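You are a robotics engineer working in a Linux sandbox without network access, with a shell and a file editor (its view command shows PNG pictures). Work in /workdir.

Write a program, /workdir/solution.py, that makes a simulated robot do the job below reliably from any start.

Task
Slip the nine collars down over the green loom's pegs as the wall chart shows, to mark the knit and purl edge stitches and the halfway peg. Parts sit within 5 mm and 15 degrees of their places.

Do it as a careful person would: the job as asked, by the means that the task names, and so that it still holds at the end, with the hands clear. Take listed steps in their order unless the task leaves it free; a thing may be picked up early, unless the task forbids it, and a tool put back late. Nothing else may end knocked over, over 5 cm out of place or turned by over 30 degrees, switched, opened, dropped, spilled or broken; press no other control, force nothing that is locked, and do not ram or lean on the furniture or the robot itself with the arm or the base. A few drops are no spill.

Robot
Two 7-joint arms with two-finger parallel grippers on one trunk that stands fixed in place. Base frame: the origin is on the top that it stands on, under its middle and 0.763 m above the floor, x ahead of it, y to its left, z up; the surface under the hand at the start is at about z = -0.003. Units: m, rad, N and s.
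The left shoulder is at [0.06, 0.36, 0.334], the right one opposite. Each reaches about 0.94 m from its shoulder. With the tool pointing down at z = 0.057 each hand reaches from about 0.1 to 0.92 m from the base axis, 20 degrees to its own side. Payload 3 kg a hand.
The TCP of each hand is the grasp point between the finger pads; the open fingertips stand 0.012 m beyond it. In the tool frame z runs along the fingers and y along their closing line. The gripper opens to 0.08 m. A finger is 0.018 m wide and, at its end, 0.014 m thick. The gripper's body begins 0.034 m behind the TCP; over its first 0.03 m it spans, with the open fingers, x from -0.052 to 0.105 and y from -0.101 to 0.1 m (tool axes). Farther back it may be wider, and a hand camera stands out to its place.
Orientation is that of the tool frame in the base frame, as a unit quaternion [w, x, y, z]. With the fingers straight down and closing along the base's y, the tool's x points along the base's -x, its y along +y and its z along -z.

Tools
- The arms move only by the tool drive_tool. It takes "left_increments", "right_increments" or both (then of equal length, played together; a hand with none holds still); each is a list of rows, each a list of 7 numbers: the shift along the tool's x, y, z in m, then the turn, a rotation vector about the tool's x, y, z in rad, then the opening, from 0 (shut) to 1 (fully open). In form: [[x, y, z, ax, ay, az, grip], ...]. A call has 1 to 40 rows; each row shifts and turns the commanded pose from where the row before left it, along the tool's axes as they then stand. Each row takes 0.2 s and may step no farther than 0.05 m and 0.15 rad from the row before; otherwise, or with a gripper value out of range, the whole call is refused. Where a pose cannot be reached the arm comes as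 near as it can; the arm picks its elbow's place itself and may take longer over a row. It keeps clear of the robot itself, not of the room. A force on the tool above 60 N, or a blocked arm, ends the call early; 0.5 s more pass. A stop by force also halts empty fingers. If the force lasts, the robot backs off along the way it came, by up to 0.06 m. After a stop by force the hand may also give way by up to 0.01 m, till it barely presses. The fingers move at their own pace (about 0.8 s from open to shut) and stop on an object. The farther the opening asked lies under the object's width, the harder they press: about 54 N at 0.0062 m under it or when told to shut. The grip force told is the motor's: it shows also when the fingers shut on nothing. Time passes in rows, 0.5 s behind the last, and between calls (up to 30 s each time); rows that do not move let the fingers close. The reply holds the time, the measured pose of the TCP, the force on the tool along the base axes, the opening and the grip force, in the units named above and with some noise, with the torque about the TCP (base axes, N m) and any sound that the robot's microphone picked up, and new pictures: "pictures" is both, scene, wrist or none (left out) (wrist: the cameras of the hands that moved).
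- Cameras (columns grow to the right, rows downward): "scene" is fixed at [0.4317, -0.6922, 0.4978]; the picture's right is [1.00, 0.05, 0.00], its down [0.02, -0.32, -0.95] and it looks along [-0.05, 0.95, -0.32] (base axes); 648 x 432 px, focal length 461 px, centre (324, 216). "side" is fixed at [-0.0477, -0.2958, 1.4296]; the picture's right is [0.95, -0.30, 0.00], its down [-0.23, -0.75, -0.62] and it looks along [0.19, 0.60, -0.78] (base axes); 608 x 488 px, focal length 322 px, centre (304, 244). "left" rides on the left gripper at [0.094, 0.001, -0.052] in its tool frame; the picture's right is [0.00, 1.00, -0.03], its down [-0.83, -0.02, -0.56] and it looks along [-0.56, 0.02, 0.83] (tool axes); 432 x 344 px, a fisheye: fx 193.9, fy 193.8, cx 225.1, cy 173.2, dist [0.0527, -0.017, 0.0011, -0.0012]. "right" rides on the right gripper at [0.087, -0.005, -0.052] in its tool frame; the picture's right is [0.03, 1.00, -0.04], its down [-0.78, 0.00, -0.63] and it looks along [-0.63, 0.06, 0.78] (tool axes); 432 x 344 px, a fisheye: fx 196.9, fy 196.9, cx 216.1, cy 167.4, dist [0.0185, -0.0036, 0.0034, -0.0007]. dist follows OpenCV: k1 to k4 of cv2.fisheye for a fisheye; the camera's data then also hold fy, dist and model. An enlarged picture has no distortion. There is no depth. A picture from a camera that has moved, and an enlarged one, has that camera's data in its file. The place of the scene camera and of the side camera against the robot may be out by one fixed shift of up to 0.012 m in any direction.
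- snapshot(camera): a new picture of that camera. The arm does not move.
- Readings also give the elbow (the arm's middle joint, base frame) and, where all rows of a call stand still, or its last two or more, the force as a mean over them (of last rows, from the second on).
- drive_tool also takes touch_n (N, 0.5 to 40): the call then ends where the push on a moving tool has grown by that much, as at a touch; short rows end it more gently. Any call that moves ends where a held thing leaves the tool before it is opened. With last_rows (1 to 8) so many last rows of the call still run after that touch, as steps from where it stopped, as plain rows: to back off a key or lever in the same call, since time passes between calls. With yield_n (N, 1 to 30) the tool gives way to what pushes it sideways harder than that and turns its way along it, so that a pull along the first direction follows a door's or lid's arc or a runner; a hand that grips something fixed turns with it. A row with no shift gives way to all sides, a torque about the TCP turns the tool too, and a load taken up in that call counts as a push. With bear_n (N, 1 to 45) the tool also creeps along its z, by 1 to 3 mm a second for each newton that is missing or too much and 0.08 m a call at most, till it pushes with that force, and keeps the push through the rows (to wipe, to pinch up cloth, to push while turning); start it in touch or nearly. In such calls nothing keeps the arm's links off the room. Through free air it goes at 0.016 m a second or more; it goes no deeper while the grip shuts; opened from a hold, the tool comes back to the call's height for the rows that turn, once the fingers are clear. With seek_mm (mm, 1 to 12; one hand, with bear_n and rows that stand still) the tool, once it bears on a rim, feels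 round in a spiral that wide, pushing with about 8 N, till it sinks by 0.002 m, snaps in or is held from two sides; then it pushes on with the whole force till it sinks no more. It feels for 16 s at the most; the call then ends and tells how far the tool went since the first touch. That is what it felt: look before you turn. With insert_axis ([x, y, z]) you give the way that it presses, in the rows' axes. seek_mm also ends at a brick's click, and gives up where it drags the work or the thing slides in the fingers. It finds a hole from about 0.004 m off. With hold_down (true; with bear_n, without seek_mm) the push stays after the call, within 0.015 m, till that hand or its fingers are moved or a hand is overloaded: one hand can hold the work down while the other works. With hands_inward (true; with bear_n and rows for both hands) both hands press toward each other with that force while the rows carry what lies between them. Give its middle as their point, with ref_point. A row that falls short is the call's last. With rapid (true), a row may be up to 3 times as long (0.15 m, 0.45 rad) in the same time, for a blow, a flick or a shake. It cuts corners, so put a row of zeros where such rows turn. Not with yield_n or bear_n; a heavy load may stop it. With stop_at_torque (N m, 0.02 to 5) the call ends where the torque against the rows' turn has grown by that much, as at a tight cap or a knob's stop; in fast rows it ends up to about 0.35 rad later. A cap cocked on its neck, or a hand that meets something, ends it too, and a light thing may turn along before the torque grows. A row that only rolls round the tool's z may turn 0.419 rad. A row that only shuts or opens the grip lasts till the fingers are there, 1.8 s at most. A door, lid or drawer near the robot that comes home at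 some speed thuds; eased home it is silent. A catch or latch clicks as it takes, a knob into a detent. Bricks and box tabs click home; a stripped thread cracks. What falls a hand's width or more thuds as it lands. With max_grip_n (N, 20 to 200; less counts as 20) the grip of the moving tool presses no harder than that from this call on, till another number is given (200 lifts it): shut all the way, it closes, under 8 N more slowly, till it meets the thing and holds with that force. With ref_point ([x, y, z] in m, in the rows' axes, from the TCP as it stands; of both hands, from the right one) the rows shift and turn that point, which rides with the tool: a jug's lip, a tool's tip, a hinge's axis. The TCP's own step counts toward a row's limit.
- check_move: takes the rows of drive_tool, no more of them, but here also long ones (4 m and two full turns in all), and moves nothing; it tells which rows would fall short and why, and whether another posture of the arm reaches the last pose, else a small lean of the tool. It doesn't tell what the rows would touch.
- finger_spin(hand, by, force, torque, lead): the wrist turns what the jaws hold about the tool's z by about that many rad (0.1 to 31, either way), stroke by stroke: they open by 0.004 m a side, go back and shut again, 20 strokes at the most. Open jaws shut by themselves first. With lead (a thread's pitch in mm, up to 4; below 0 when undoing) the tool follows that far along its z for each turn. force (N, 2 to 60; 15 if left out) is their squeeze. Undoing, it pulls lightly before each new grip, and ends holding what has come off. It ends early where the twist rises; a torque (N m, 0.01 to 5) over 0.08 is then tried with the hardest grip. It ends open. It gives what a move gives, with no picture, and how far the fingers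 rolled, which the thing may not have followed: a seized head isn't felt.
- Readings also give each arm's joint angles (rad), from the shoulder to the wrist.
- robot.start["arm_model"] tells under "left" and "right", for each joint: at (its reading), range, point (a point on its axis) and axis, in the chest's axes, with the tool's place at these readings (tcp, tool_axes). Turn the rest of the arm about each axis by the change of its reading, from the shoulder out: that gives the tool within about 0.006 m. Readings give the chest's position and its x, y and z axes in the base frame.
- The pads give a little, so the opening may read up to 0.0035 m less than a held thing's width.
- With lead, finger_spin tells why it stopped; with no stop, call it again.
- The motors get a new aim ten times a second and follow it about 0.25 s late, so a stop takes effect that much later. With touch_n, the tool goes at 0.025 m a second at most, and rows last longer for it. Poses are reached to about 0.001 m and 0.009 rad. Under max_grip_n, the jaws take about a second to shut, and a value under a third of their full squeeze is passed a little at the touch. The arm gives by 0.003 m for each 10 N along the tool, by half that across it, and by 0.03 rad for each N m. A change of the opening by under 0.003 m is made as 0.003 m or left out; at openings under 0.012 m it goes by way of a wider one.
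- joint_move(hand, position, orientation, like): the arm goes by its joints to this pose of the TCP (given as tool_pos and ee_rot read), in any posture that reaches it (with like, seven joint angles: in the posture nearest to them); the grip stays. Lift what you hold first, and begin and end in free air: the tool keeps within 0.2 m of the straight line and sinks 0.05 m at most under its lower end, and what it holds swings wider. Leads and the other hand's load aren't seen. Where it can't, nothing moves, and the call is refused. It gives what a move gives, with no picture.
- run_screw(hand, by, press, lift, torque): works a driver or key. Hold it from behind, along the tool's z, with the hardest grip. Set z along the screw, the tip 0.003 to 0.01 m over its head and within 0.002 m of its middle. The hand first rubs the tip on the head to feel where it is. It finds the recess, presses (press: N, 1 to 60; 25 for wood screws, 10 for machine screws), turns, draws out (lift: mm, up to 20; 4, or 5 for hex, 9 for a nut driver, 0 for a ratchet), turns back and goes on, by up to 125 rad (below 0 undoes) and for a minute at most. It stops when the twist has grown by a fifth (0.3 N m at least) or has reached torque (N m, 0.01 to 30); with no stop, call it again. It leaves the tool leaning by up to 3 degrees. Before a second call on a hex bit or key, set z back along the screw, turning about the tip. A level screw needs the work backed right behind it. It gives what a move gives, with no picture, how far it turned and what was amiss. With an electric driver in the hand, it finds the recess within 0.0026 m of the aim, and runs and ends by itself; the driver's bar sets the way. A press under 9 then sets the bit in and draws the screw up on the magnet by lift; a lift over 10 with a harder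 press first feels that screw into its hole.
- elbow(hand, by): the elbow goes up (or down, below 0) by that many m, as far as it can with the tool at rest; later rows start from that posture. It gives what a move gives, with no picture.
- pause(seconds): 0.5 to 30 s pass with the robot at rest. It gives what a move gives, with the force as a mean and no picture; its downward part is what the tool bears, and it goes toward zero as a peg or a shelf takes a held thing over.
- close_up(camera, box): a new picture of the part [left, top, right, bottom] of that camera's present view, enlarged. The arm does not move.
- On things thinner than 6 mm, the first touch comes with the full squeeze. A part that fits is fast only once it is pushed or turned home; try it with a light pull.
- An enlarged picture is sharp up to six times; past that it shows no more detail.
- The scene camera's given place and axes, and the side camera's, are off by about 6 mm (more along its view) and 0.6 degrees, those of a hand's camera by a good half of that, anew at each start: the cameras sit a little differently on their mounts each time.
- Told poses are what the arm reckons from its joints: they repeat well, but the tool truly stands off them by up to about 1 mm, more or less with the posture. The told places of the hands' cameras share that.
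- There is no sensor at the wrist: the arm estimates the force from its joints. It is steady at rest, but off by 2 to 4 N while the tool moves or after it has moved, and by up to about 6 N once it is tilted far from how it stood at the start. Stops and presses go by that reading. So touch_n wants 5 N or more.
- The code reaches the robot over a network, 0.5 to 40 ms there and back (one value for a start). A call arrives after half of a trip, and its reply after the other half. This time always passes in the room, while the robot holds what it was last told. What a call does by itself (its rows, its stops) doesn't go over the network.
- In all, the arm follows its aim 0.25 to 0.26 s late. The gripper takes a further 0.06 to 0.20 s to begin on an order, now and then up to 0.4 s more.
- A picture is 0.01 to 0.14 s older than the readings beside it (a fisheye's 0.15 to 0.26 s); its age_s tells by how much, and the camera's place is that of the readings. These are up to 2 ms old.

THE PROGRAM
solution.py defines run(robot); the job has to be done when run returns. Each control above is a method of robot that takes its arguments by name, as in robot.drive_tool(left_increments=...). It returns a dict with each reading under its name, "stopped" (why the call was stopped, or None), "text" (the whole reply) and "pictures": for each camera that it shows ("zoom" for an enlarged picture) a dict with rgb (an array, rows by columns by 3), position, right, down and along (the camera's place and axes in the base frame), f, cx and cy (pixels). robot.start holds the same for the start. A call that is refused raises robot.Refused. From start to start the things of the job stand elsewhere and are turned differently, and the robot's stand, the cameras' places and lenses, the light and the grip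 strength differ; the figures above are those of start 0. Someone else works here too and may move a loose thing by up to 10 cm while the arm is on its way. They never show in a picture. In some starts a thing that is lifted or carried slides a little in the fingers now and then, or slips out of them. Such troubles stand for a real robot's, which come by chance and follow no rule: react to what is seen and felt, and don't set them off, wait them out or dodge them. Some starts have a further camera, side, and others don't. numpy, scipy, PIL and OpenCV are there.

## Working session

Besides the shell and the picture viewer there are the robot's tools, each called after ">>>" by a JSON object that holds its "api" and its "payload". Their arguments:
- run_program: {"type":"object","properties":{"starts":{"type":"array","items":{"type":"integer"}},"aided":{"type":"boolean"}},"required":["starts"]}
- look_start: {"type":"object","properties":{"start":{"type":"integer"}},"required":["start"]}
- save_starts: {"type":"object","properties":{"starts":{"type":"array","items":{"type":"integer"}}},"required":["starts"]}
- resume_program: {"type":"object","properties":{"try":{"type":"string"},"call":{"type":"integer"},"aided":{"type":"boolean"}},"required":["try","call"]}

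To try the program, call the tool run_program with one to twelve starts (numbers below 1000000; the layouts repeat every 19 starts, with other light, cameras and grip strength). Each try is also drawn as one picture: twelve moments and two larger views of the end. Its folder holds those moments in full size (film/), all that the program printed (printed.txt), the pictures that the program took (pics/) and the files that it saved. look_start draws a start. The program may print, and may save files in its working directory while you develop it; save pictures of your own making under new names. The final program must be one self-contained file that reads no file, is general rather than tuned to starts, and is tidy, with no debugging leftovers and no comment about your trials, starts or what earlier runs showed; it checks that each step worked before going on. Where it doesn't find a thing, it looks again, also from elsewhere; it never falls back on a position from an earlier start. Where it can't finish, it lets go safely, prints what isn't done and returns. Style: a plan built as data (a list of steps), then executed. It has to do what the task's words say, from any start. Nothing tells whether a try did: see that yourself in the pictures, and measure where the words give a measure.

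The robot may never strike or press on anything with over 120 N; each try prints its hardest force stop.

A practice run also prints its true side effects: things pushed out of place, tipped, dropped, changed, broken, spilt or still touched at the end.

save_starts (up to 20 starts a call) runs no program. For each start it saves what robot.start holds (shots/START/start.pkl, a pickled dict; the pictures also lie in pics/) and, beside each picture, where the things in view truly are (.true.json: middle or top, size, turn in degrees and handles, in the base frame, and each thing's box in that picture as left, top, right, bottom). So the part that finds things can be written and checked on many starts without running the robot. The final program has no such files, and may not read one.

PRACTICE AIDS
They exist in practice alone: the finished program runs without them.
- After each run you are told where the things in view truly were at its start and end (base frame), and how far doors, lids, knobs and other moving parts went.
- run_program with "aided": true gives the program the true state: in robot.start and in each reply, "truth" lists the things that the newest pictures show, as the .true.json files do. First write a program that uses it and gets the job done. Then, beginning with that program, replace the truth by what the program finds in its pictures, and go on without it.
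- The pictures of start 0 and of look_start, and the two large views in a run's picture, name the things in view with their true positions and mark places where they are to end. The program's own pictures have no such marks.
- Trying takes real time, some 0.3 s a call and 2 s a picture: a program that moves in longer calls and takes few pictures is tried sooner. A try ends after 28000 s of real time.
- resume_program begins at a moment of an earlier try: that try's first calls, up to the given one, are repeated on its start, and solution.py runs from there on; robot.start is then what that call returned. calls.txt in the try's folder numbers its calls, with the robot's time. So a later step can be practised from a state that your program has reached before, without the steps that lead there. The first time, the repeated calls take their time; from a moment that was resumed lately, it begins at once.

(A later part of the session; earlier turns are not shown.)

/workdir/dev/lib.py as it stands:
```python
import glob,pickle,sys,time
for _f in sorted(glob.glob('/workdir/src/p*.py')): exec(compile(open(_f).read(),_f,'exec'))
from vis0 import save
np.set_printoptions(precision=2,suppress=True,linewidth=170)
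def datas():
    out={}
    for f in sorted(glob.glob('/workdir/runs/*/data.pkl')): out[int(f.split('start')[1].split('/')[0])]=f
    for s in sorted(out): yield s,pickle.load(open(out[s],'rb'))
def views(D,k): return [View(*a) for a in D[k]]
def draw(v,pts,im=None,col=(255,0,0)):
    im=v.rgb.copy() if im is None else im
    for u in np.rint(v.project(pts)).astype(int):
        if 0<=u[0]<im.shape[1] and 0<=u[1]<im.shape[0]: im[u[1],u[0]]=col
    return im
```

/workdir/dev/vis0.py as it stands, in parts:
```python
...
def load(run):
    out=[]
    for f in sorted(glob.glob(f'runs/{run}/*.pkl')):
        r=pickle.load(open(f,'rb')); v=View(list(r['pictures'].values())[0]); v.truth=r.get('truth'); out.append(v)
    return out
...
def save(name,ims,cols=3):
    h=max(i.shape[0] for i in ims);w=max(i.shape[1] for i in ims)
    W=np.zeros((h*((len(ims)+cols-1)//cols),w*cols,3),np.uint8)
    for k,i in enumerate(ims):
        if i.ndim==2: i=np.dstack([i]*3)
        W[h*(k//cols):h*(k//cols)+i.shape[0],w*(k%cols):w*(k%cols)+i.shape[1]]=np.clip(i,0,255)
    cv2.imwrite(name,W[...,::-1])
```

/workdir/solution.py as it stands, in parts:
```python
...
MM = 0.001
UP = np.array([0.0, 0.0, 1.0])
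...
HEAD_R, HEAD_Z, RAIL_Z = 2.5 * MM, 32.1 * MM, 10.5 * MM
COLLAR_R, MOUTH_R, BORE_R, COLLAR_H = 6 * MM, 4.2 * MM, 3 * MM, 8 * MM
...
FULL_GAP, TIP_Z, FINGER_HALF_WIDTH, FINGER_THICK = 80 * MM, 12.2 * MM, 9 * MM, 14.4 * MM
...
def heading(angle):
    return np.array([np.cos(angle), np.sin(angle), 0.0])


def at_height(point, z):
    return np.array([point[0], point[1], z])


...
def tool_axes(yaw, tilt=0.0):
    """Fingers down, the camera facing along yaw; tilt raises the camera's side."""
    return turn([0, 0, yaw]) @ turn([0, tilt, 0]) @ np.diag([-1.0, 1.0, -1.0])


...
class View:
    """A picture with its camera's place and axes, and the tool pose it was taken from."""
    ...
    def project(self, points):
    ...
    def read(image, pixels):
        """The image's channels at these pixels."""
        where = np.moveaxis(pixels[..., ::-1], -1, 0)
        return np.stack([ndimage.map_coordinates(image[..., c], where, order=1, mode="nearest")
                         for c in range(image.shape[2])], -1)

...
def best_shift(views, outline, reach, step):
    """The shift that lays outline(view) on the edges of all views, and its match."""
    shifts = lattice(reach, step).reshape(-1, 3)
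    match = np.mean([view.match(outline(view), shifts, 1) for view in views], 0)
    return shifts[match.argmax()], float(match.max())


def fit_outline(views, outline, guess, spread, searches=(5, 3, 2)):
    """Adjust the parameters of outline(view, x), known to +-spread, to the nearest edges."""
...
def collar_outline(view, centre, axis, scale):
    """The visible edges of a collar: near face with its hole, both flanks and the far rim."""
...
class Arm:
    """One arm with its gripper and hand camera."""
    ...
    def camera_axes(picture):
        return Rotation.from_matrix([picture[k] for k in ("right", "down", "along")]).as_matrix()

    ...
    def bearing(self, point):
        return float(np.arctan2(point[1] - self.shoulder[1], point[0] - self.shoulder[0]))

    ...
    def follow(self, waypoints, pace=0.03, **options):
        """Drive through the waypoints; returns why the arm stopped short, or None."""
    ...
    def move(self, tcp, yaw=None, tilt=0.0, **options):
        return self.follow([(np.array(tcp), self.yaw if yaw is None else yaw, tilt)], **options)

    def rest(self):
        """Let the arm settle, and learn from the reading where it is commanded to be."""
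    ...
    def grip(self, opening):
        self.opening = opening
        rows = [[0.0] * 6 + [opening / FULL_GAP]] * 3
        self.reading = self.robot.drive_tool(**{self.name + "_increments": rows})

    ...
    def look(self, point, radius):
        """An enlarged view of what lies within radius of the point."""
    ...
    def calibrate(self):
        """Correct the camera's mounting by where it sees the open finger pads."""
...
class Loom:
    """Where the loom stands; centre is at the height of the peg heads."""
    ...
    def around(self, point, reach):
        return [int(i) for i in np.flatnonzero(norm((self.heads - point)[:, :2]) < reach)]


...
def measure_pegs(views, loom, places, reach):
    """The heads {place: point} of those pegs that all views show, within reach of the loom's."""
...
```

>>> {"api": "run_program", "payload": {"starts": [2], "aided": true}}

```text
start 2: the program ran to its end; ended at 154 s after 126 calls; force stops 0; side effects: the hand isn't clear of collar; picture: runs/010_start2/film.png
truly, at the start (base frame, m): serpentine knitting loom middle [0.354, 0.109, 0.015], turned -84.0 degrees; knit peg collar middle [0.204, 0.004, 0.014], turned 2.0 degrees; purl peg collar middle [0.208, 0.046, 0.014], turned 47.0 degrees; knit peg collar middle [0.25, -0.011, 0.014], turned 67.0 degrees; purl peg collar middle [0.224, -0.115, 0.014], turned 119.0 degrees; knit peg collar middle [0.232, -0.089, 0.014], turned -10.0 degrees; purl peg collar middle [0.202, -0.028, 0.014], turned 152.0 degrees; knit peg collar middle [0.254, -0.069, 0.014], turned -102.0 degrees; purl peg collar middle [0.223, -0.052, 0.014], turned -163.0 degrees; halfway peg collar middle [0.254, -0.044, 0.014], turned 111.0 degrees; leftover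 yarn middle [0.657, -0.312, 0.016]; bead jar lid middle [0.77, -0.143, 0.086], turned -54.0 degrees; spot key middle [0.511, -0.204, 0.01], slid to -0.0 (shut 0.0, open 0.001); lamp key middle [0.516, -0.183, 0.01], slid to -0.0 (shut 0.0, open 0.001); lamp remote middle [0.516, -0.178, 0.003], turned -103.0 degrees; bead jar middle [0.77, -0.143, 0.044], turned -54.0 degrees
truly, at the end (base frame, m): serpentine knitting loom middle [0.354, 0.109, 0.015], turned -84.0 degrees; knit peg collar middle [0.204, 0.004, 0.014], turned 2.0 degrees; purl peg collar middle [0.208, 0.046, 0.014], turned 47.0 degrees; knit peg collar middle [0.25, -0.011, 0.014], turned 67.0 degrees; purl peg collar middle [0.224, -0.115, 0.014], turned 119.0 degrees; knit peg collar middle [0.232, -0.089, 0.014], turned -10.0 degrees; purl peg collar middle [0.202, -0.028, 0.014], turned 152.0 degrees; knit peg collar middle [0.254, -0.069, 0.014], turned -102.0 degrees; purl peg collar middle [0.223, -0.052, 0.014], turned -156.0 degrees; halfway peg collar middle [0.254, -0.044, 0.014], turned 111.0 degrees; collar stand middle [0.236, -0.029, 0.009], turned -83.0 degrees; coil stitch marker middle [0.236, -0.188, -0.002], turned -127.0 degrees; oval stitch marker middle [0.25, -0.189, -0.002], turned -85.0 degrees; ring stitch marker middle [0.291, -0.224, -0.002], turned -113.0 degrees; ring stitch marker middle [0.238, -0.244, -0.002], turned -34.0 degrees; lamp remote middle [0.516, -0.178, 0.003], turned -103.0 degrees
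truly, parts that move: spot key slides from 0 (shut) to 1 (open) mm: -0 at the start, -0 to -0 on the way, -0 at the end; lamp key slides from 0 (shut) to 1 (open) mm: -0 at the start, -0 to -0 on the way, -0 at the end
17:16.8 11.8:11.9 17:16.8 11.6:11.9 17:16.8 11.4:11.9 17:16.8 11.2:11.0 17:16.8 11:11.0 17:16.8 11:11.0 17:16.8 11:11.0 20:20.0 11:11.0 15:14.8 11:11.0 17:16.8 10.5:11.0 10:9.9 9.5:9.9 10.5:9.9 17:16.8 12.5:12.8 12:12.8 11.5:12.8
17:17.1 11.8:12.2 17:17.1 11.6:11.0 17:17.1 11.4:11.0 17:17.1 11.2:11.0 17:17.1 11:11.0 17:17.1 11:11.0 17:17.1 11:11.0 20:20.0 11:11.0 15:15.1 11:11.0 17:17.1 10.5:10.1 10:10.1 9.5:10.1 10.5:10.1 17:17.1 12.5:12.2 12:12.2 11.5:12.2
grip 12.2 [0.4  0.2  0.53] [-0.4, -0.1, 2.3] 0.0119 0.2 None 87.1
   lift [ 0.   -0.2   0.08] [0.9, -1.0, -1.0] 0.0119 0.7 None 89.3
grip 11.8 [0.2  0.4  0.13] [0.9, -1.6, 1.5] 0.0119 0.0 None 94.9
   lift [ 0.3   0.   -0.13] [1.6, 1.2, 0.4] 0.0119 0.0 None 97.3
grip 11.4 [0.1  0.3  0.43] [1.3, -0.8, 1.7] 0.0113 1.9 None 102.9
   lift [ 0.32 -0.56  0.02] [1.3, 0.8, -2.1] 0.0113 1.7 None 105.1
grip 11 [0.2  0.2  0.03] [0.6, -1.0, 1.5] 0.0113 0.1 None 115.3
   lift [ 0.16 -0.16  0.42] [1.3, 0.7, -1.5] 0.0113 0.4 None 117.5
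grip 10.5 [ 0.1  -0.1   0.23] [0.1, -0.7, 0.6] 0.0107 2.3 None 123.1
   lift [0.   0.   0.02] [0.7, -0.4, -1.3] 0.0107 1.6 None 125.3
grip 10 [ 0.2  -0.4   0.13] [0.3, -0.7, 2.4] 0.0099 4.2 None 130.9
   lift [0.32 0.   0.1 ] [-0.9, -1.4, -0.9] 0.0099 3.8 None 133.1
grip 9 [0.   0.   1.33] [0.1, 0.2, 2.4] 0.0072 18.2 stopped in row 2 (right hand): the held thing left the tool; the comma 138.3
   lift [-0.56 -0.56  0.98] [1.9, -0.5, 0.5] 0.0087 0.0 None 141.0
grip 8 [ 0.3   0.6  -0.57] [-0.3, -0.7, 1.4] 0.0087 8.9 None 147.8
   lift [0. 0. 0.] [0.8, -0.6, -0.9] 0.0087 8.9 None 150.0
```

```bash
cd /workdir; cat runs/010_start2/printed.txt; cat > dev/sh.py <<'E'
from lib import *
D=pickle.load(open(sys.argv[1],'rb')); size=int(sys.argv[3])
ims=[v.rgb for k in sys.argv[4:] for v in views(D,k)]
save('v/a.png',[cv2.resize(255*(i/255.)**.6*1.1,(size,size),interpolation=cv2.INTER_AREA) for i in ims],int(sys.argv[2]))
E
python3 dev/sh.py runs/010_start2/phys.pkl 4 320 inhand
```

```text
17:16.8 11.8:11.9 17:16.8 11.6:11.9 17:16.8 11.4:11.9 17:16.8 11.2:11.0 17:16.8 11:11.0 17:16.8 11:11.0 17:16.8 11:11.0 20:20.0 11:11.0 15:14.8 11:11.0 17:16.8 10.5:11.0 10:9.9 9.5:9.9 10.5:9.9 17:16.8 12.5:12.8 12:12.8 11.5:12.8
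17:17.1 11.8:12.2 17:17.1 11.6:11.0 17:17.1 11.4:11.0 17:17.1 11.2:11.0 17:17.1 11:11.0 17:17.1 11:11.0 17:17.1 11:11.0 20:20.0 11:11.0 15:15.1 11:11.0 17:17.1 10.5:10.1 10:10.1 9.5:10.1 10.5:10.1 17:17.1 12.5:12.2 12:12.2 11.5:12.2
grip 12.2 [0.4  0.2  0.53] [-0.4, -0.1, 2.3] 0.0119 0.2 None 87.1
   lift [ 0.   -0.2   0.08] [0.9, -1.0, -1.0] 0.0119 0.7 None 89.3
grip 11.8 [0.2  0.4  0.13] [0.9, -1.6, 1.5] 0.0119 0.0 None 94.9
   lift [ 0.3   0.   -0.13] [1.6, 1.2, 0.4] 0.0119 0.0 None 97.3
grip 11.4 [0.1  0.3  0.43] [1.3, -0.8, 1.7] 0.0113 1.9 None 102.9
   lift [ 0.32 -0.56  0.02] [1.3, 0.8, -2.1] 0.0113 1.7 None 105.1
grip 11 [0.2  0.2  0.03] [0.6, -1.0, 1.5] 0.0113 0.1 None 115.3
   lift [ 0.16 -0.16  0.42] [1.3, 0.7, -1.5] 0.0113 0.4 None 117.5
grip 10.5 [ 0.1  -0.1   0.23] [0.1, -0.7, 0.6] 0.0107 2.3 None 123.1
   lift [0.   0.   0.02] [0.7, -0.4, -1.3] 0.0107 1.6 None 125.3
grip 10 [ 0.2  -0.4   0.13] [0.3, -0.7, 2.4] 0.0099 4.2 None 130.9
   lift [0.32 0.   0.1 ] [-0.9, -1.4, -0.9] 0.0099 3.8 None 133.1
grip 9 [0.   0.   1.33] [0.1, 0.2, 2.4] 0.0072 18.2 stopped in row 2 (right hand): the held thing left the tool; the comma 138.3
   lift [-0.56 -0.56  0.98] [1.9, -0.5, 0.5] 0.0087 0.0 None 141.0
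grip 8 [ 0.3   0.6  -0.57] [-0.3, -0.7, 1.4] 0.0087 8.9 None 147.8
   lift [0. 0. 0.] [0.8, -0.6, -0.9] 0.0087 8.9 None 150.0
```

View /workdir/v/a.png

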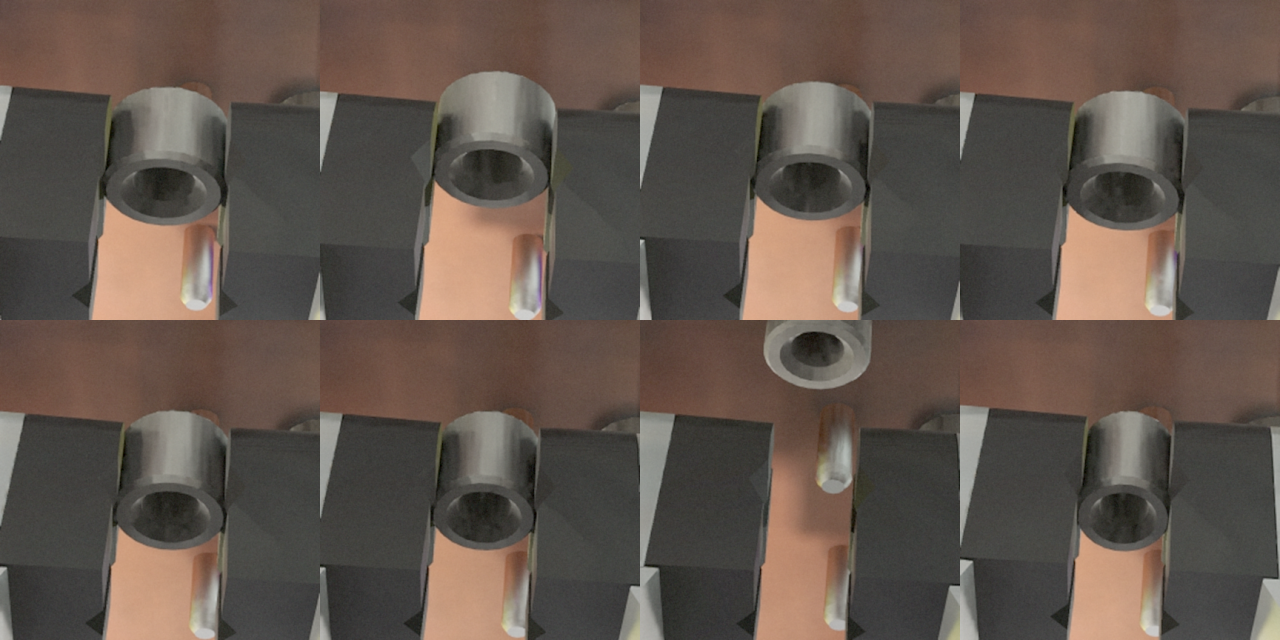

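```bash
cd /workdir; cat > dev/phys3.py <<'E'

import pickle
def run(robot):
    D={}
    def keep(k,v): D.setdefault(k,[]).append((v.picture,v.place,v.axes,v.tcp,v.tool)); return v
    L,a=Arm(robot,'left'),Arm(robot,'right')
    L.move([0.38,0.48,0.33],0)
    a.move([0.39,0.12,0.28],0,0.5); a.calibrate()
    a.opening=0.012
    for yaw in(0,1.571):
        a.move([0.42,-0.3,0.40],yaw); a.rest()
        p=robot.start['pictures']['scene']; v=View(p,np.array(p['position']),Arm.camera_axes(p)); u=v.project(a.tcp+0.05*UP)
        box=[int(u[0]-100),max(0,int(u[1]-100)),int(u[0]+100),max(0,int(u[1]-100))+200]
        a.move([0.42,-0.3,0.33],yaw); a.rest()
        p=robot.close_up(camera='scene',box=box)['pictures']['zoom']; keep('hand',View(p,np.array(p['position']),Arm.camera_axes(p),a.tcp,a.axes))
    loom=Loom(centre=np.array([0.35449412, 0.10790058, 0.02990266]), yaw=-1.46623840577477, scale=1.0312627231509819); k=loom.scale
    D['loom']=(loom.centre,loom.yaw,loom.scale)
    def say(t): 
        r=a.reading; print(t,np.round((a.tcp-a.aim)*1000,2),r['right_ft_force'],a.gap,r['right_gripper_force'],r['stopped'] and r['stopped'][:70],r['time_s'])
    a.move([0.3,0,0.15],1)
    for xy,yaw,peg,o,off in(((0.223,-0.052),1.6,3,11,(0,0)),((0.208,0.046),2.2,137,10,(0,0)),((0.254,-0.044),1.6,5,9,(0,0)),((0.224,-0.115),1.6,135,11,(1.5,0)),((0.202,-0.028),0.0,133,11,(-1.5,0)),((0.204,0.004),0.0,1,11,(0,1.5)),((0.25,-0.011),1.6,7,11,(2.5,0))):
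        c=np.array([*xy,loom.table_z+16*MM*k]); vs=[]
        y0=a.bearing(c)
        a.opening=16*MM
        for d in(-1,1):
            a.move(at_height(c+0.06*heading(y0)+0.025*d*heading(y0+np.pi/2),loom.table_z+0.07),y0)
            vs.append(keep('close',a.look(c,0.03)))
        sh,m=best_shift(vs,lambda v:collar_outline(v,c,UP,k),[5*MM,5*MM,6*MM],0.4*MM)
        c2=fit_outline(vs,lambda v,x:collar_outline(v,x,UP,k),c+sh,[MM]*3); print('collar',np.round((c2-c)*1000,2),m,peg,o,off)
        hold=np.array([0,0,TIP_Z-4*MM*k+1.5*MM])
        g=c2+hold
        a.follow([(at_height(g,a.aim[2]),yaw,0),(g+0.016*UP,yaw,0)])
        a.move(g,touch_n=8); say(' down')
        a.grip(o*MM); say(' grip')
        a.move(g+0.05*UP,pace=0.01)
        H=loom.heads; t=H[min(peg+1,137)]-H[max(1,peg-1)]; yaw=np.arctan2(t[1],t[0])%np.pi
        P=H[peg]; vs=[]
        for d in(-1,1):
            a.move(at_height(P+0.035*heading(yaw)+0.025*d*heading(yaw+np.pi/2),loom.table_z+0.075),yaw); 
            vs.append(keep('peg',a.look(P-0.008*UP,0.035)))
        m=measure_pegs(vs,loom,[p for p in loom.around(P,0.033) if p],[3*MM]*3); print(' peg',np.round((m[peg]-P)*1000,2),len(m),np.round(P,4)); P=m[peg]
        top=P+(HEAD_R+COLLAR_H/2)*k*UP-tool_axes(yaw)@(hold-np.array([*off,0])*MM)
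        a.follow([(at_height(top,a.aim[2]),yaw,0),(top+7*MM*UP,yaw,0)])
        keep('s',a.look(P+0.004*UP,0.022)); say(' above')
        a.move(top-6*MM*UP,touch_n=8); 
        keep('s',a.look(P-0.002*UP,0.022));say(' in1')
        a.move(top-13*MM*UP,touch_n=8); 
        keep('s',a.look(P-0.006*UP,0.022));say(' in2')
        a.move(top-21*MM*UP,touch_n=8); say(' in3')
        a.grip(16*MM)
        a.move(top+15*MM*UP,pace=0.01)
        keep('s',a.look(P-0.012*UP,0.03))
    pickle.dump(D,open('phys.pkl','wb'))
E
cat src/p*.py dev/phys3.py > solution.py
```

```text
(no output)
```

>>> {"api": "run_program", "payload": {"starts": [2], "aided": true}}

```text
start 2: the program crashed; ended at 14 s after 10 calls; force stops 0; side effects: none; picture: runs/011_start2/film.png
truly, at the start (base frame, m): serpentine knitting loom middle [0.354, 0.109, 0.015], turned -84.0 degrees; knit peg collar middle [0.204, 0.004, 0.014], turned 2.0 degrees; purl peg collar middle [0.208, 0.046, 0.014], turned 47.0 degrees; knit peg collar middle [0.25, -0.011, 0.014], turned 67.0 degrees; purl peg collar middle [0.224, -0.115, 0.014], turned 119.0 degrees; knit peg collar middle [0.232, -0.089, 0.014], turned -10.0 degrees; purl peg collar middle [0.202, -0.028, 0.014], turned 152.0 degrees; knit peg collar middle [0.254, -0.069, 0.014], turned -102.0 degrees; purl peg collar middle [0.223, -0.052, 0.014], turned -163.0 degrees; halfway peg collar middle [0.254, -0.044, 0.014], turned 111.0 degrees; leftover yarn middle [0.657, -0.312, 0.016]; bead jar lid middle [0.77, -0.143, 0.086], turned -54.0 degrees; spot key middle [0.511, -0.204, 0.01], slid to -0.0 (shut 0.0, open 0.001); lamp key middle [0.516, -0.183, 0.01], slid to -0.0 (shut 0.0, open 0.001); lamp remote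 middle [0.516, -0.178, 0.003], turned -103.0 degrees; bead jar middle [0.77, -0.143, 0.044], turned -54.0 degrees
truly, at the end (base frame, m): serpentine knitting loom middle [0.354, 0.109, 0.015], turned -84.0 degrees; knit peg collar middle [0.204, 0.004, 0.014], turned 2.0 degrees; purl peg collar middle [0.208, 0.046, 0.014], turned 47.0 degrees; knit peg collar middle [0.25, -0.011, 0.014], turned 67.0 degrees; purl peg collar middle [0.224, -0.115, 0.014], turned 119.0 degrees; knit peg collar middle [0.232, -0.089, 0.014], turned -10.0 degrees; purl peg collar middle [0.202, -0.028, 0.014], turned 152.0 degrees; knit peg collar middle [0.254, -0.069, 0.014], turned -102.0 degrees; purl peg collar middle [0.223, -0.052, 0.014], turned -163.0 degrees; halfway peg collar middle [0.254, -0.044, 0.014], turned 111.0 degrees; knitted swatch middle [0.355, -0.356, 0.002], its own corners [[0.241, -0.273, 0.002], [0.264, -0.458, 0.003], [0.46, -0.435, 0.002], [0.437, -0.25, 0.002]], 100% lying open; lamp key middle [0.516, -0.183, 0.01], slid to -0.0 (shut 0.0, open 0.001); lamp remote middle [0.516, -0.178, 0.003], turned -103.0 degrees; ring stitch marker middle [0.291, -0.224, -0.002], turned -113.0 degrees; yarn needle middle [0.227, 0.503, -0.001], turned 12.0 degrees; loom hook middle [0.225, 0.45, 0.003], turned -24.0 degrees
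truly, parts that move: spot key slides from 0 (shut) to 1 (open) mm: -0 at the start, -0 to -0 on the way, -0 at the end; lamp key slides from 0 (shut) to 1 (open) mm: -0 at the start, -0 to -0 on the way, -0 at the end
Traceback (most recent call last):
  File "solution.py", line 494, in run
    p=robot.close_up(camera='scene',box=box)['pictures']['zoom']; keep('hand',View(p,np.array(p['position']),Arm.camera_axes(p),a.tcp,a.axes))
      ~~~~~~~~~~~~~~^^^^^^^^^^^^^^^^^^^^^^^^
Refused: 729 is not a number from 0 to 648
```

```bash
cd /workdir; head -30 runs/011_start2/printed.txt; python3 dev/sh.py runs/011_start2/phys.pkl 8 230 s; cp v/a.png v/b.png;  python3 dev/sh.py runs/011_start2/phys.pkl 2 500 hand
```

```text
Traceback (most recent call last):
  File "solution.py", line 494, in run
    p=robot.close_up(camera='scene',box=box)['pictures']['zoom']; keep('hand',View(p,np.array(p['position']),Arm.camera_axes(p),a.tcp,a.axes))
      ~~~~~~~~~~~~~~^^^^^^^^^^^^^^^^^^^^^^^^
Refused: 729 is not a number from 0 to 648Traceback (most recent call last):
  File "/workdir/dev/sh.py", line 2, in <module>
    D=pickle.load(open(sys.argv[1],'rb')); size=int(sys.argv[3])
                  ~~~~^^^^^^^^^^^^^^^^^^
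FileNotFoundError: [Errno 2] No such file or directory: 'runs/011_start2/phys.pkl'
Traceback (most recent call last):
  File "/workdir/dev/sh.py", line 2, in <module>
    D=pickle.load(open(sys.argv[1],'rb')); size=int(sys.argv[3])
                  ~~~~^^^^^^^^^^^^^^^^^^
FileNotFoundError: [Errno 2] No such file or directory: 'runs/011_start2/phys.pkl'
```

View /workdir/v/b.png

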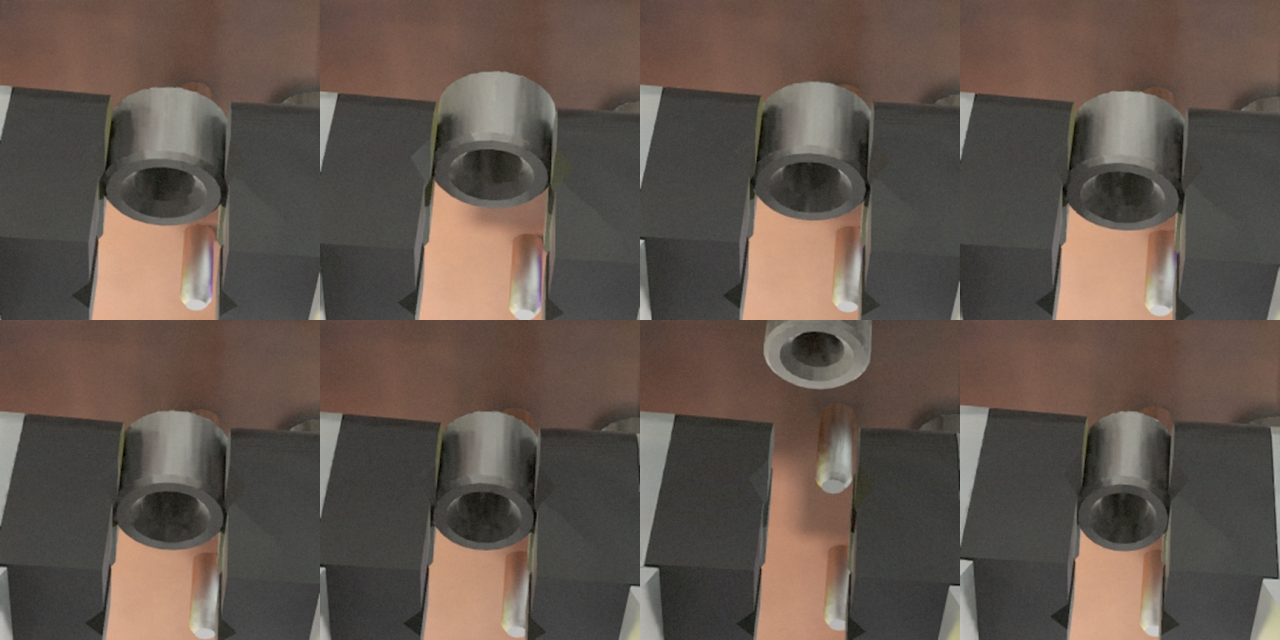

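View /workdir/v/a.png

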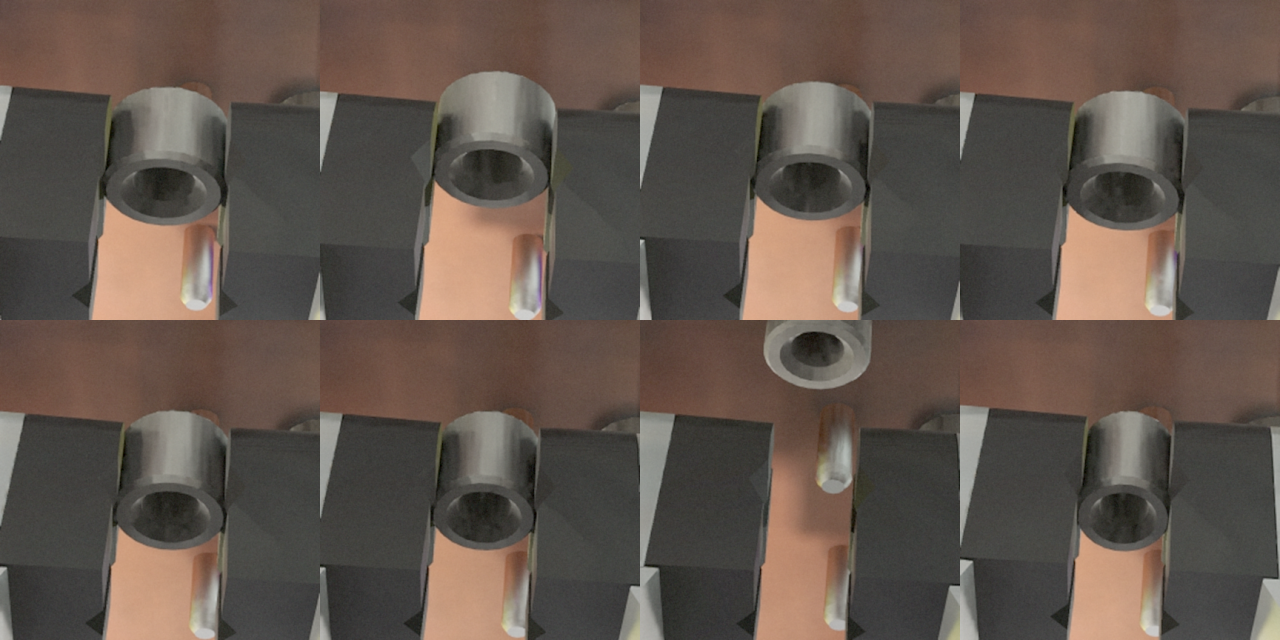

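```bash
cd /workdir; python3 - <<'E'
s=open('dev/phys3.py').read()
i=s.index("    for yaw in(0,1.571)"); j=s.index("    loom=Loom(")
s=s[:i]+"""    a.move([0.4,-0.05,0.12],0); L.move([0.4,0.27,0.22],-1.571,-0.9)
    for yaw in(0,1.571):
        a.move([0.4,-0.05,0.12],yaw); a.rest()
        v=L.look(a.tcp+0.05*UP,0.13); v.tcp,v.tool=a.tcp,a.axes; keep('hand',v)
    L.move([0.38,0.48,0.33],0)
"""+s[j:]
open('dev/phys3.py','w').write(s)
E
cat src/p*.py dev/phys3.py > solution.py
```

```text
(no output)
```

>>> {"api": "run_program", "payload": {"starts": [2], "aided": true}}

```text
start 2: the program ran to its end; ended at 229 s after 226 calls; force stops 0; side effects: none; picture: runs/012_start2/film.png
truly, at the start (base frame, m): serpentine knitting loom middle [0.354, 0.109, 0.015], turned -84.0 degrees; knit peg collar middle [0.204, 0.004, 0.014], turned 2.0 degrees; purl peg collar middle [0.208, 0.046, 0.014], turned 47.0 degrees; knit peg collar middle [0.25, -0.011, 0.014], turned 67.0 degrees; purl peg collar middle [0.224, -0.115, 0.014], turned 119.0 degrees; knit peg collar middle [0.232, -0.089, 0.014], turned -10.0 degrees; purl peg collar middle [0.202, -0.028, 0.014], turned 152.0 degrees; knit peg collar middle [0.254, -0.069, 0.014], turned -102.0 degrees; purl peg collar middle [0.223, -0.052, 0.014], turned -163.0 degrees; halfway peg collar middle [0.254, -0.044, 0.014], turned 111.0 degrees; leftover yarn middle [0.657, -0.312, 0.016]; bead jar lid middle [0.77, -0.143, 0.086], turned -54.0 degrees; spot key middle [0.511, -0.204, 0.01], slid to -0.0 (shut 0.0, open 0.001); lamp key middle [0.516, -0.183, 0.01], slid to -0.0 (shut 0.0, open 0.001); lamp remote middle [0.516, -0.178, 0.003], turned -103.0 degrees; bead jar middle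 [0.77, -0.143, 0.044], turned -54.0 degrees
truly, at the end (base frame, m): serpentine knitting loom middle [0.354, 0.107, 0.015], turned -84.0 degrees; knit peg collar middle [0.307, 0.032, 0.012], turned 107.0 degrees; purl peg collar middle [0.32, 0.06, 0.012], turned 72.0 degrees; knit peg collar middle [0.333, -0.073, 0.013], turned 94.0 degrees; purl peg collar middle [0.335, 0.031, 0.012], turned 117.0 degrees; knit peg collar middle [0.232, -0.089, 0.014], turned -10.0 degrees; purl peg collar middle [0.339, -0.006, 0.012], turned -100.0 degrees; knit peg collar middle [0.254, -0.069, 0.014], turned -101.0 degrees; purl peg collar middle [0.311, -0.005, 0.013], turned -146.0 degrees; halfway peg collar middle [0.319, -0.04, 0.013], turned 128.0 degrees; collar stand middle [0.235, -0.029, 0.009], turned -83.0 degrees; oval stitch marker middle [0.25, -0.189, -0.002], turned -85.0 degrees; coil stitch marker middle [0.236, -0.188, -0.002], turned -127.0 degrees; ring stitch marker middle [0.32, -0.226, -0.002], turned -46.0 degrees; ring stitch marker middle [0.291, -0.224, -0.002], turned -113.0 degrees; ring stitch marker middle [0.238, -0.244, -0.002], turned -34.0 degrees
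truly, parts that move: spot key slides from 0 (shut) to 1 (open) mm: -0 at the start, -0 to -0 on the way, -0 at the end; lamp key slides from 0 (shut) to 1 (open) mm: -0 at the start, -0 to -0 on the way, -0 at the end
6317634583 5 9 (0, 0)
 down [ 0.03  0.2  -0.07] [0.6, -0.4, 1.8] 0.0162 0.0 None 89.7
 grip [ 0.03  0.2  -0.07] [0.7, -0.4, 1.7] 0.011 25.2 None 91.5
 peg [ 0.4   0.21 -0.24] 5 [ 0.32   -0.0388  0.0299]
 above [-0.17  0.16  0.21] [0.7, 0.5, 0.5] 0.011 24.5 None 100.0
 in1 [ 0.07 -0.24  0.53] [-0.2, -0.4, 1.3] 0.011 24.8 None 102.2
 in2 [0.07 0.   0.37] [0.7, -0.5, 2.1] 0.011 24.9 None 104.1
 in3 [ 0.19  0.01 -0.34] [0.1, -0.5, 1.2] 0.011 24.8 None 104.9
collar [ 0.43 -0.37 -0.5 ] 0.930439829826355 135 11 (1.5, 0)
 down [-0.03  0.27  0.33] [0.2, -0.8, 0.7] 0.0159 0.0 None 118.0
 grip [-0.13  0.27  0.23] [0.2, -0.9, 1.0] 0.0113 1.8 None 123.9
 peg [ 0.57 -0.38  0.3 ] 6 [0.3353 0.0315 0.0299]
 above [-0.05 -0.29 -0.54] [1.1, -0.5, 1.6] 0.0113 1.8 None 133.2
 in1 [-0.45  0.11  0.34] [0.6, -1.2, 2.4] 0.0113 2.8 None 135.4
 in2 [0. 0. 0.] [1.5, -0.7, 1.1] 0.0107 63.9 None 137.8
 in3 [0. 0. 0.] [0.7, -1.5, 1.7] 0.0107 63.4 stopped in row 1 (right hand): the force on the tool changed by as muc 138.8
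collar [ 0.37 -0.57 -0.18] 0.9034455418586731 133 11 (-1.5, 0)
 down [ 0.13  0.67 -0.5 ] [1.5, -0.6, 1.5] 0.0157 0.0 None 151.1
 grip [-0.07  0.57 -0.8 ] [1.1, -1.1, 0.9] 0.0107 1.4 None 152.4
 peg [ 0.74 -0.8   0.42] 5 [ 0.3398 -0.0042  0.0299]
 above [-0.05  0.   -0.88] [-0.5, 0.2, 0.9] 0.0107 1.5 None 163.5
 in1 [-0.13  0.4  -0.4 ] [2.1, 0.0, 2.7] 0.0113 4.9 None 165.7
 in2 [ 0.27  0.08 -0.64] [0.8, -0.5, 2.4] 0.0113 5.4 None 167.6
 in3 [-0.06 -0.3  -0.8 ] [-0.5, -1.5, 2.3] 0.0113 5.5 None 168.4
collar [ 0.23 -0.46 -0.05] 0.8296391367912292 1 11 (0, 1.5)
 down [-0.23  0.26 -0.12] [0.3, -0.6, 0.0] 0.0165 0.0 None 181.2
 grip [-0.23  0.16 -0.22] [0.3, -0.6, 0.0] 0.0113 2.4 None 183.2
 peg [ 0.7  -0.17  0.22] 5 [0.3068 0.033  0.0299]
 above [ 0.26  0.05 -0.08] [1.4, -0.9, 1.3] 0.0113 2.3 None 193.7
 in1 [0.26 0.45 0.08] [1.6, 0.8, 2.4] 0.011 1.6 None 195.8
 in2 [-0.14 -0.51 -0.32] [0.0, -0.8, 1.6] 0.0119 6.5 None 197.8
 in3 [ 0.12 -0.13 -0.4 ] [0.0, -1.3, 2.2] 0.0119 6.8 None 198.6
collar [-0.58 -0.66 -0.08] 0.9251686930656433 7 11 (2.5, 0)
 down [ 0.08 -0.04 -0.09] [1.3, -2.2, 1.5] 0.0157 0.0 None 210.3
 grip [ 0.08 -0.04 -0.09] [1.3, -2.1, 1.6] 0.0116 4.5 None 211.6
 peg [-1.05 -0.61 -1.05] 5 [ 0.3345 -0.0712  0.0299]
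 above [ 0.06 -0.06 -0.18] [0.0, 0.5, 0.6] 0.0116 3.7 None 220.3
 in1 [-0.42  0.34 -0.26] [0.2, 0.6, 1.8] 0.0113 2.9 None 222.4
 in2 [0.38 0.34 0.78] [-0.1, 0.5, 5.6] 0.0113 3.6 None 224.3
 in3 [-0.02 -0.67 -0.63] [0.2, -1.1, 1.4] 0.0113 3.1 None 225.2
```

```bash
cd /workdir; head -30 runs/012_start2/printed.txt; python3 dev/sh.py runs/012_start2/phys.pkl 8 230 s; cp v/a.png v/b.png;  cat > dev/c6.py <<'E'
from lib import *
D=pickle.load(open(sys.argv[1],'rb')); ims=[]
for i,v in enumerate(views(D,'hand')):
    im=cv2.resize(np.clip(255*(v.rgb/255.)**.6,0,255).astype(np.uint8),None,fx=1.6,fy=1.6)
    for a in range(-100,121,20):
        for z in range(-140,21,20):
            p=v.tcp+v.tool@(np.array([a,0,z] if i==0 else [0,a,z])*MM); u=(v.project(p)+.5)*1.6
            cv2.circle(im,(int(u[0]),int(u[1])),4 if a==z==0 else 1,(255,0,0),-1)
    ims.append(im)
save('v/a.png',ims,2)
E
python3 dev/c6.py runs/012_start2/phys.pkl
```

```text
collar [ 0.15 -0.58 -0.48] 0.9037266969680786 3 11 (0, 0)
 down [ 0.05  0.38 -0.09] [0.7, 0.8, 2.3] 0.0159 0.0 None 34.1
 grip [0.05 0.48 0.01] [0.7, 1.0, 2.6] 0.011 1.6 None 35.4
 peg [ 0.33 -0.05 -0.08] 5 [ 0.3109 -0.0034  0.0299]
 above [-0.1  -0.06 -0.32] [1.2, -1.3, 2.5] 0.011 1.3 None 44.1
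 in1 [-0.5   0.34  0.08] [1.4, -2.4, 2.5] 0.0113 2.2 None 46.3
 in2 [-0.5   0.18  0.08] [-0.6, -0.4, 1.4] 0.0113 2.5 None 48.2
 in3 [-0.13  0.13 -0.1 ] [0.0, -1.5, 1.8] 0.0113 2.5 None 49.0
collar [ 0.2  -0.11 -0.19] 0.8801796436309814 137 10 (0, 0)
 down [ 0.    0.01 -0.59] [2.4, -0.3, 0.2] 0.0165 0.0 None 61.2
 grip [ 0.    0.01 -0.29] [1.7, 1.0, -0.9] 0.0101 2.6 None 63.2
 peg [ 0.09  0.02 -0.4 ] 4 [0.321  0.0609 0.0299]
 above [ 0.52 -0.04 -0.3 ] [0.1, -1.3, 0.8] 0.0101 3.0 None 71.7
 in1 [ 0.12 -0.44  0.34] [0.1, -0.5, 2.8] 0.0113 10.4 None 73.8
 in2 [ 0.36 -0.28 -0.22] [0.5, -0.6, 2.2] 0.0113 10.7 None 75.7
 in3 [-0.25  0.45  0.12] [0.1, 0.8, 1.6] 0.0113 10.6 None 76.6
collar [ 0.27 -0.4  -0.21] 0.9290736317634583 5 9 (0, 0)
 down [ 0.03  0.2  -0.07] [0.6, -0.4, 1.8] 0.0162 0.0 None 89.7
 grip [ 0.03  0.2  -0.07] [0.7, -0.4, 1.7] 0.011 25.2 None 91.5
 peg [ 0.4   0.21 -0.24] 5 [ 0.32   -0.0388  0.0299]
 above [-0.17  0.16  0.21] [0.7, 0.5, 0.5] 0.011 24.5 None 100.0
 in1 [ 0.07 -0.24  0.53] [-0.2, -0.4, 1.3] 0.011 24.8 None 102.2
 in2 [0.07 0.   0.37] [0.7, -0.5, 2.1] 0.011 24.9 None 104.1
 in3 [ 0.19  0.01 -0.34] [0.1, -0.5, 1.2] 0.011 24.8 None 104.9
collar [ 0.43 -0.37 -0.5 ] 0.930439829826355 135 11 (1.5, 0)
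 down [-0.03  0.27  0.33] [0.2, -0.8, 0.7] 0.0159 0.0 None 118.0
 grip [-0.13  0.27  0.23] [0.2, -0.9, 1.0] 0.0113 1.8 None 123.9
 peg [ 0.57 -0.38  0.3 ] 6 [0.3353 0.0315 0.0299]
 above [-0.05 -0.29 -0.54] [1.1, -0.5, 1.6] 0.0113 1.8 None 133.2
 in1 [-0.45  0.11  0.34] [0.6, -1.2, 2.4] 0.0113 2.8 None 135.4
```

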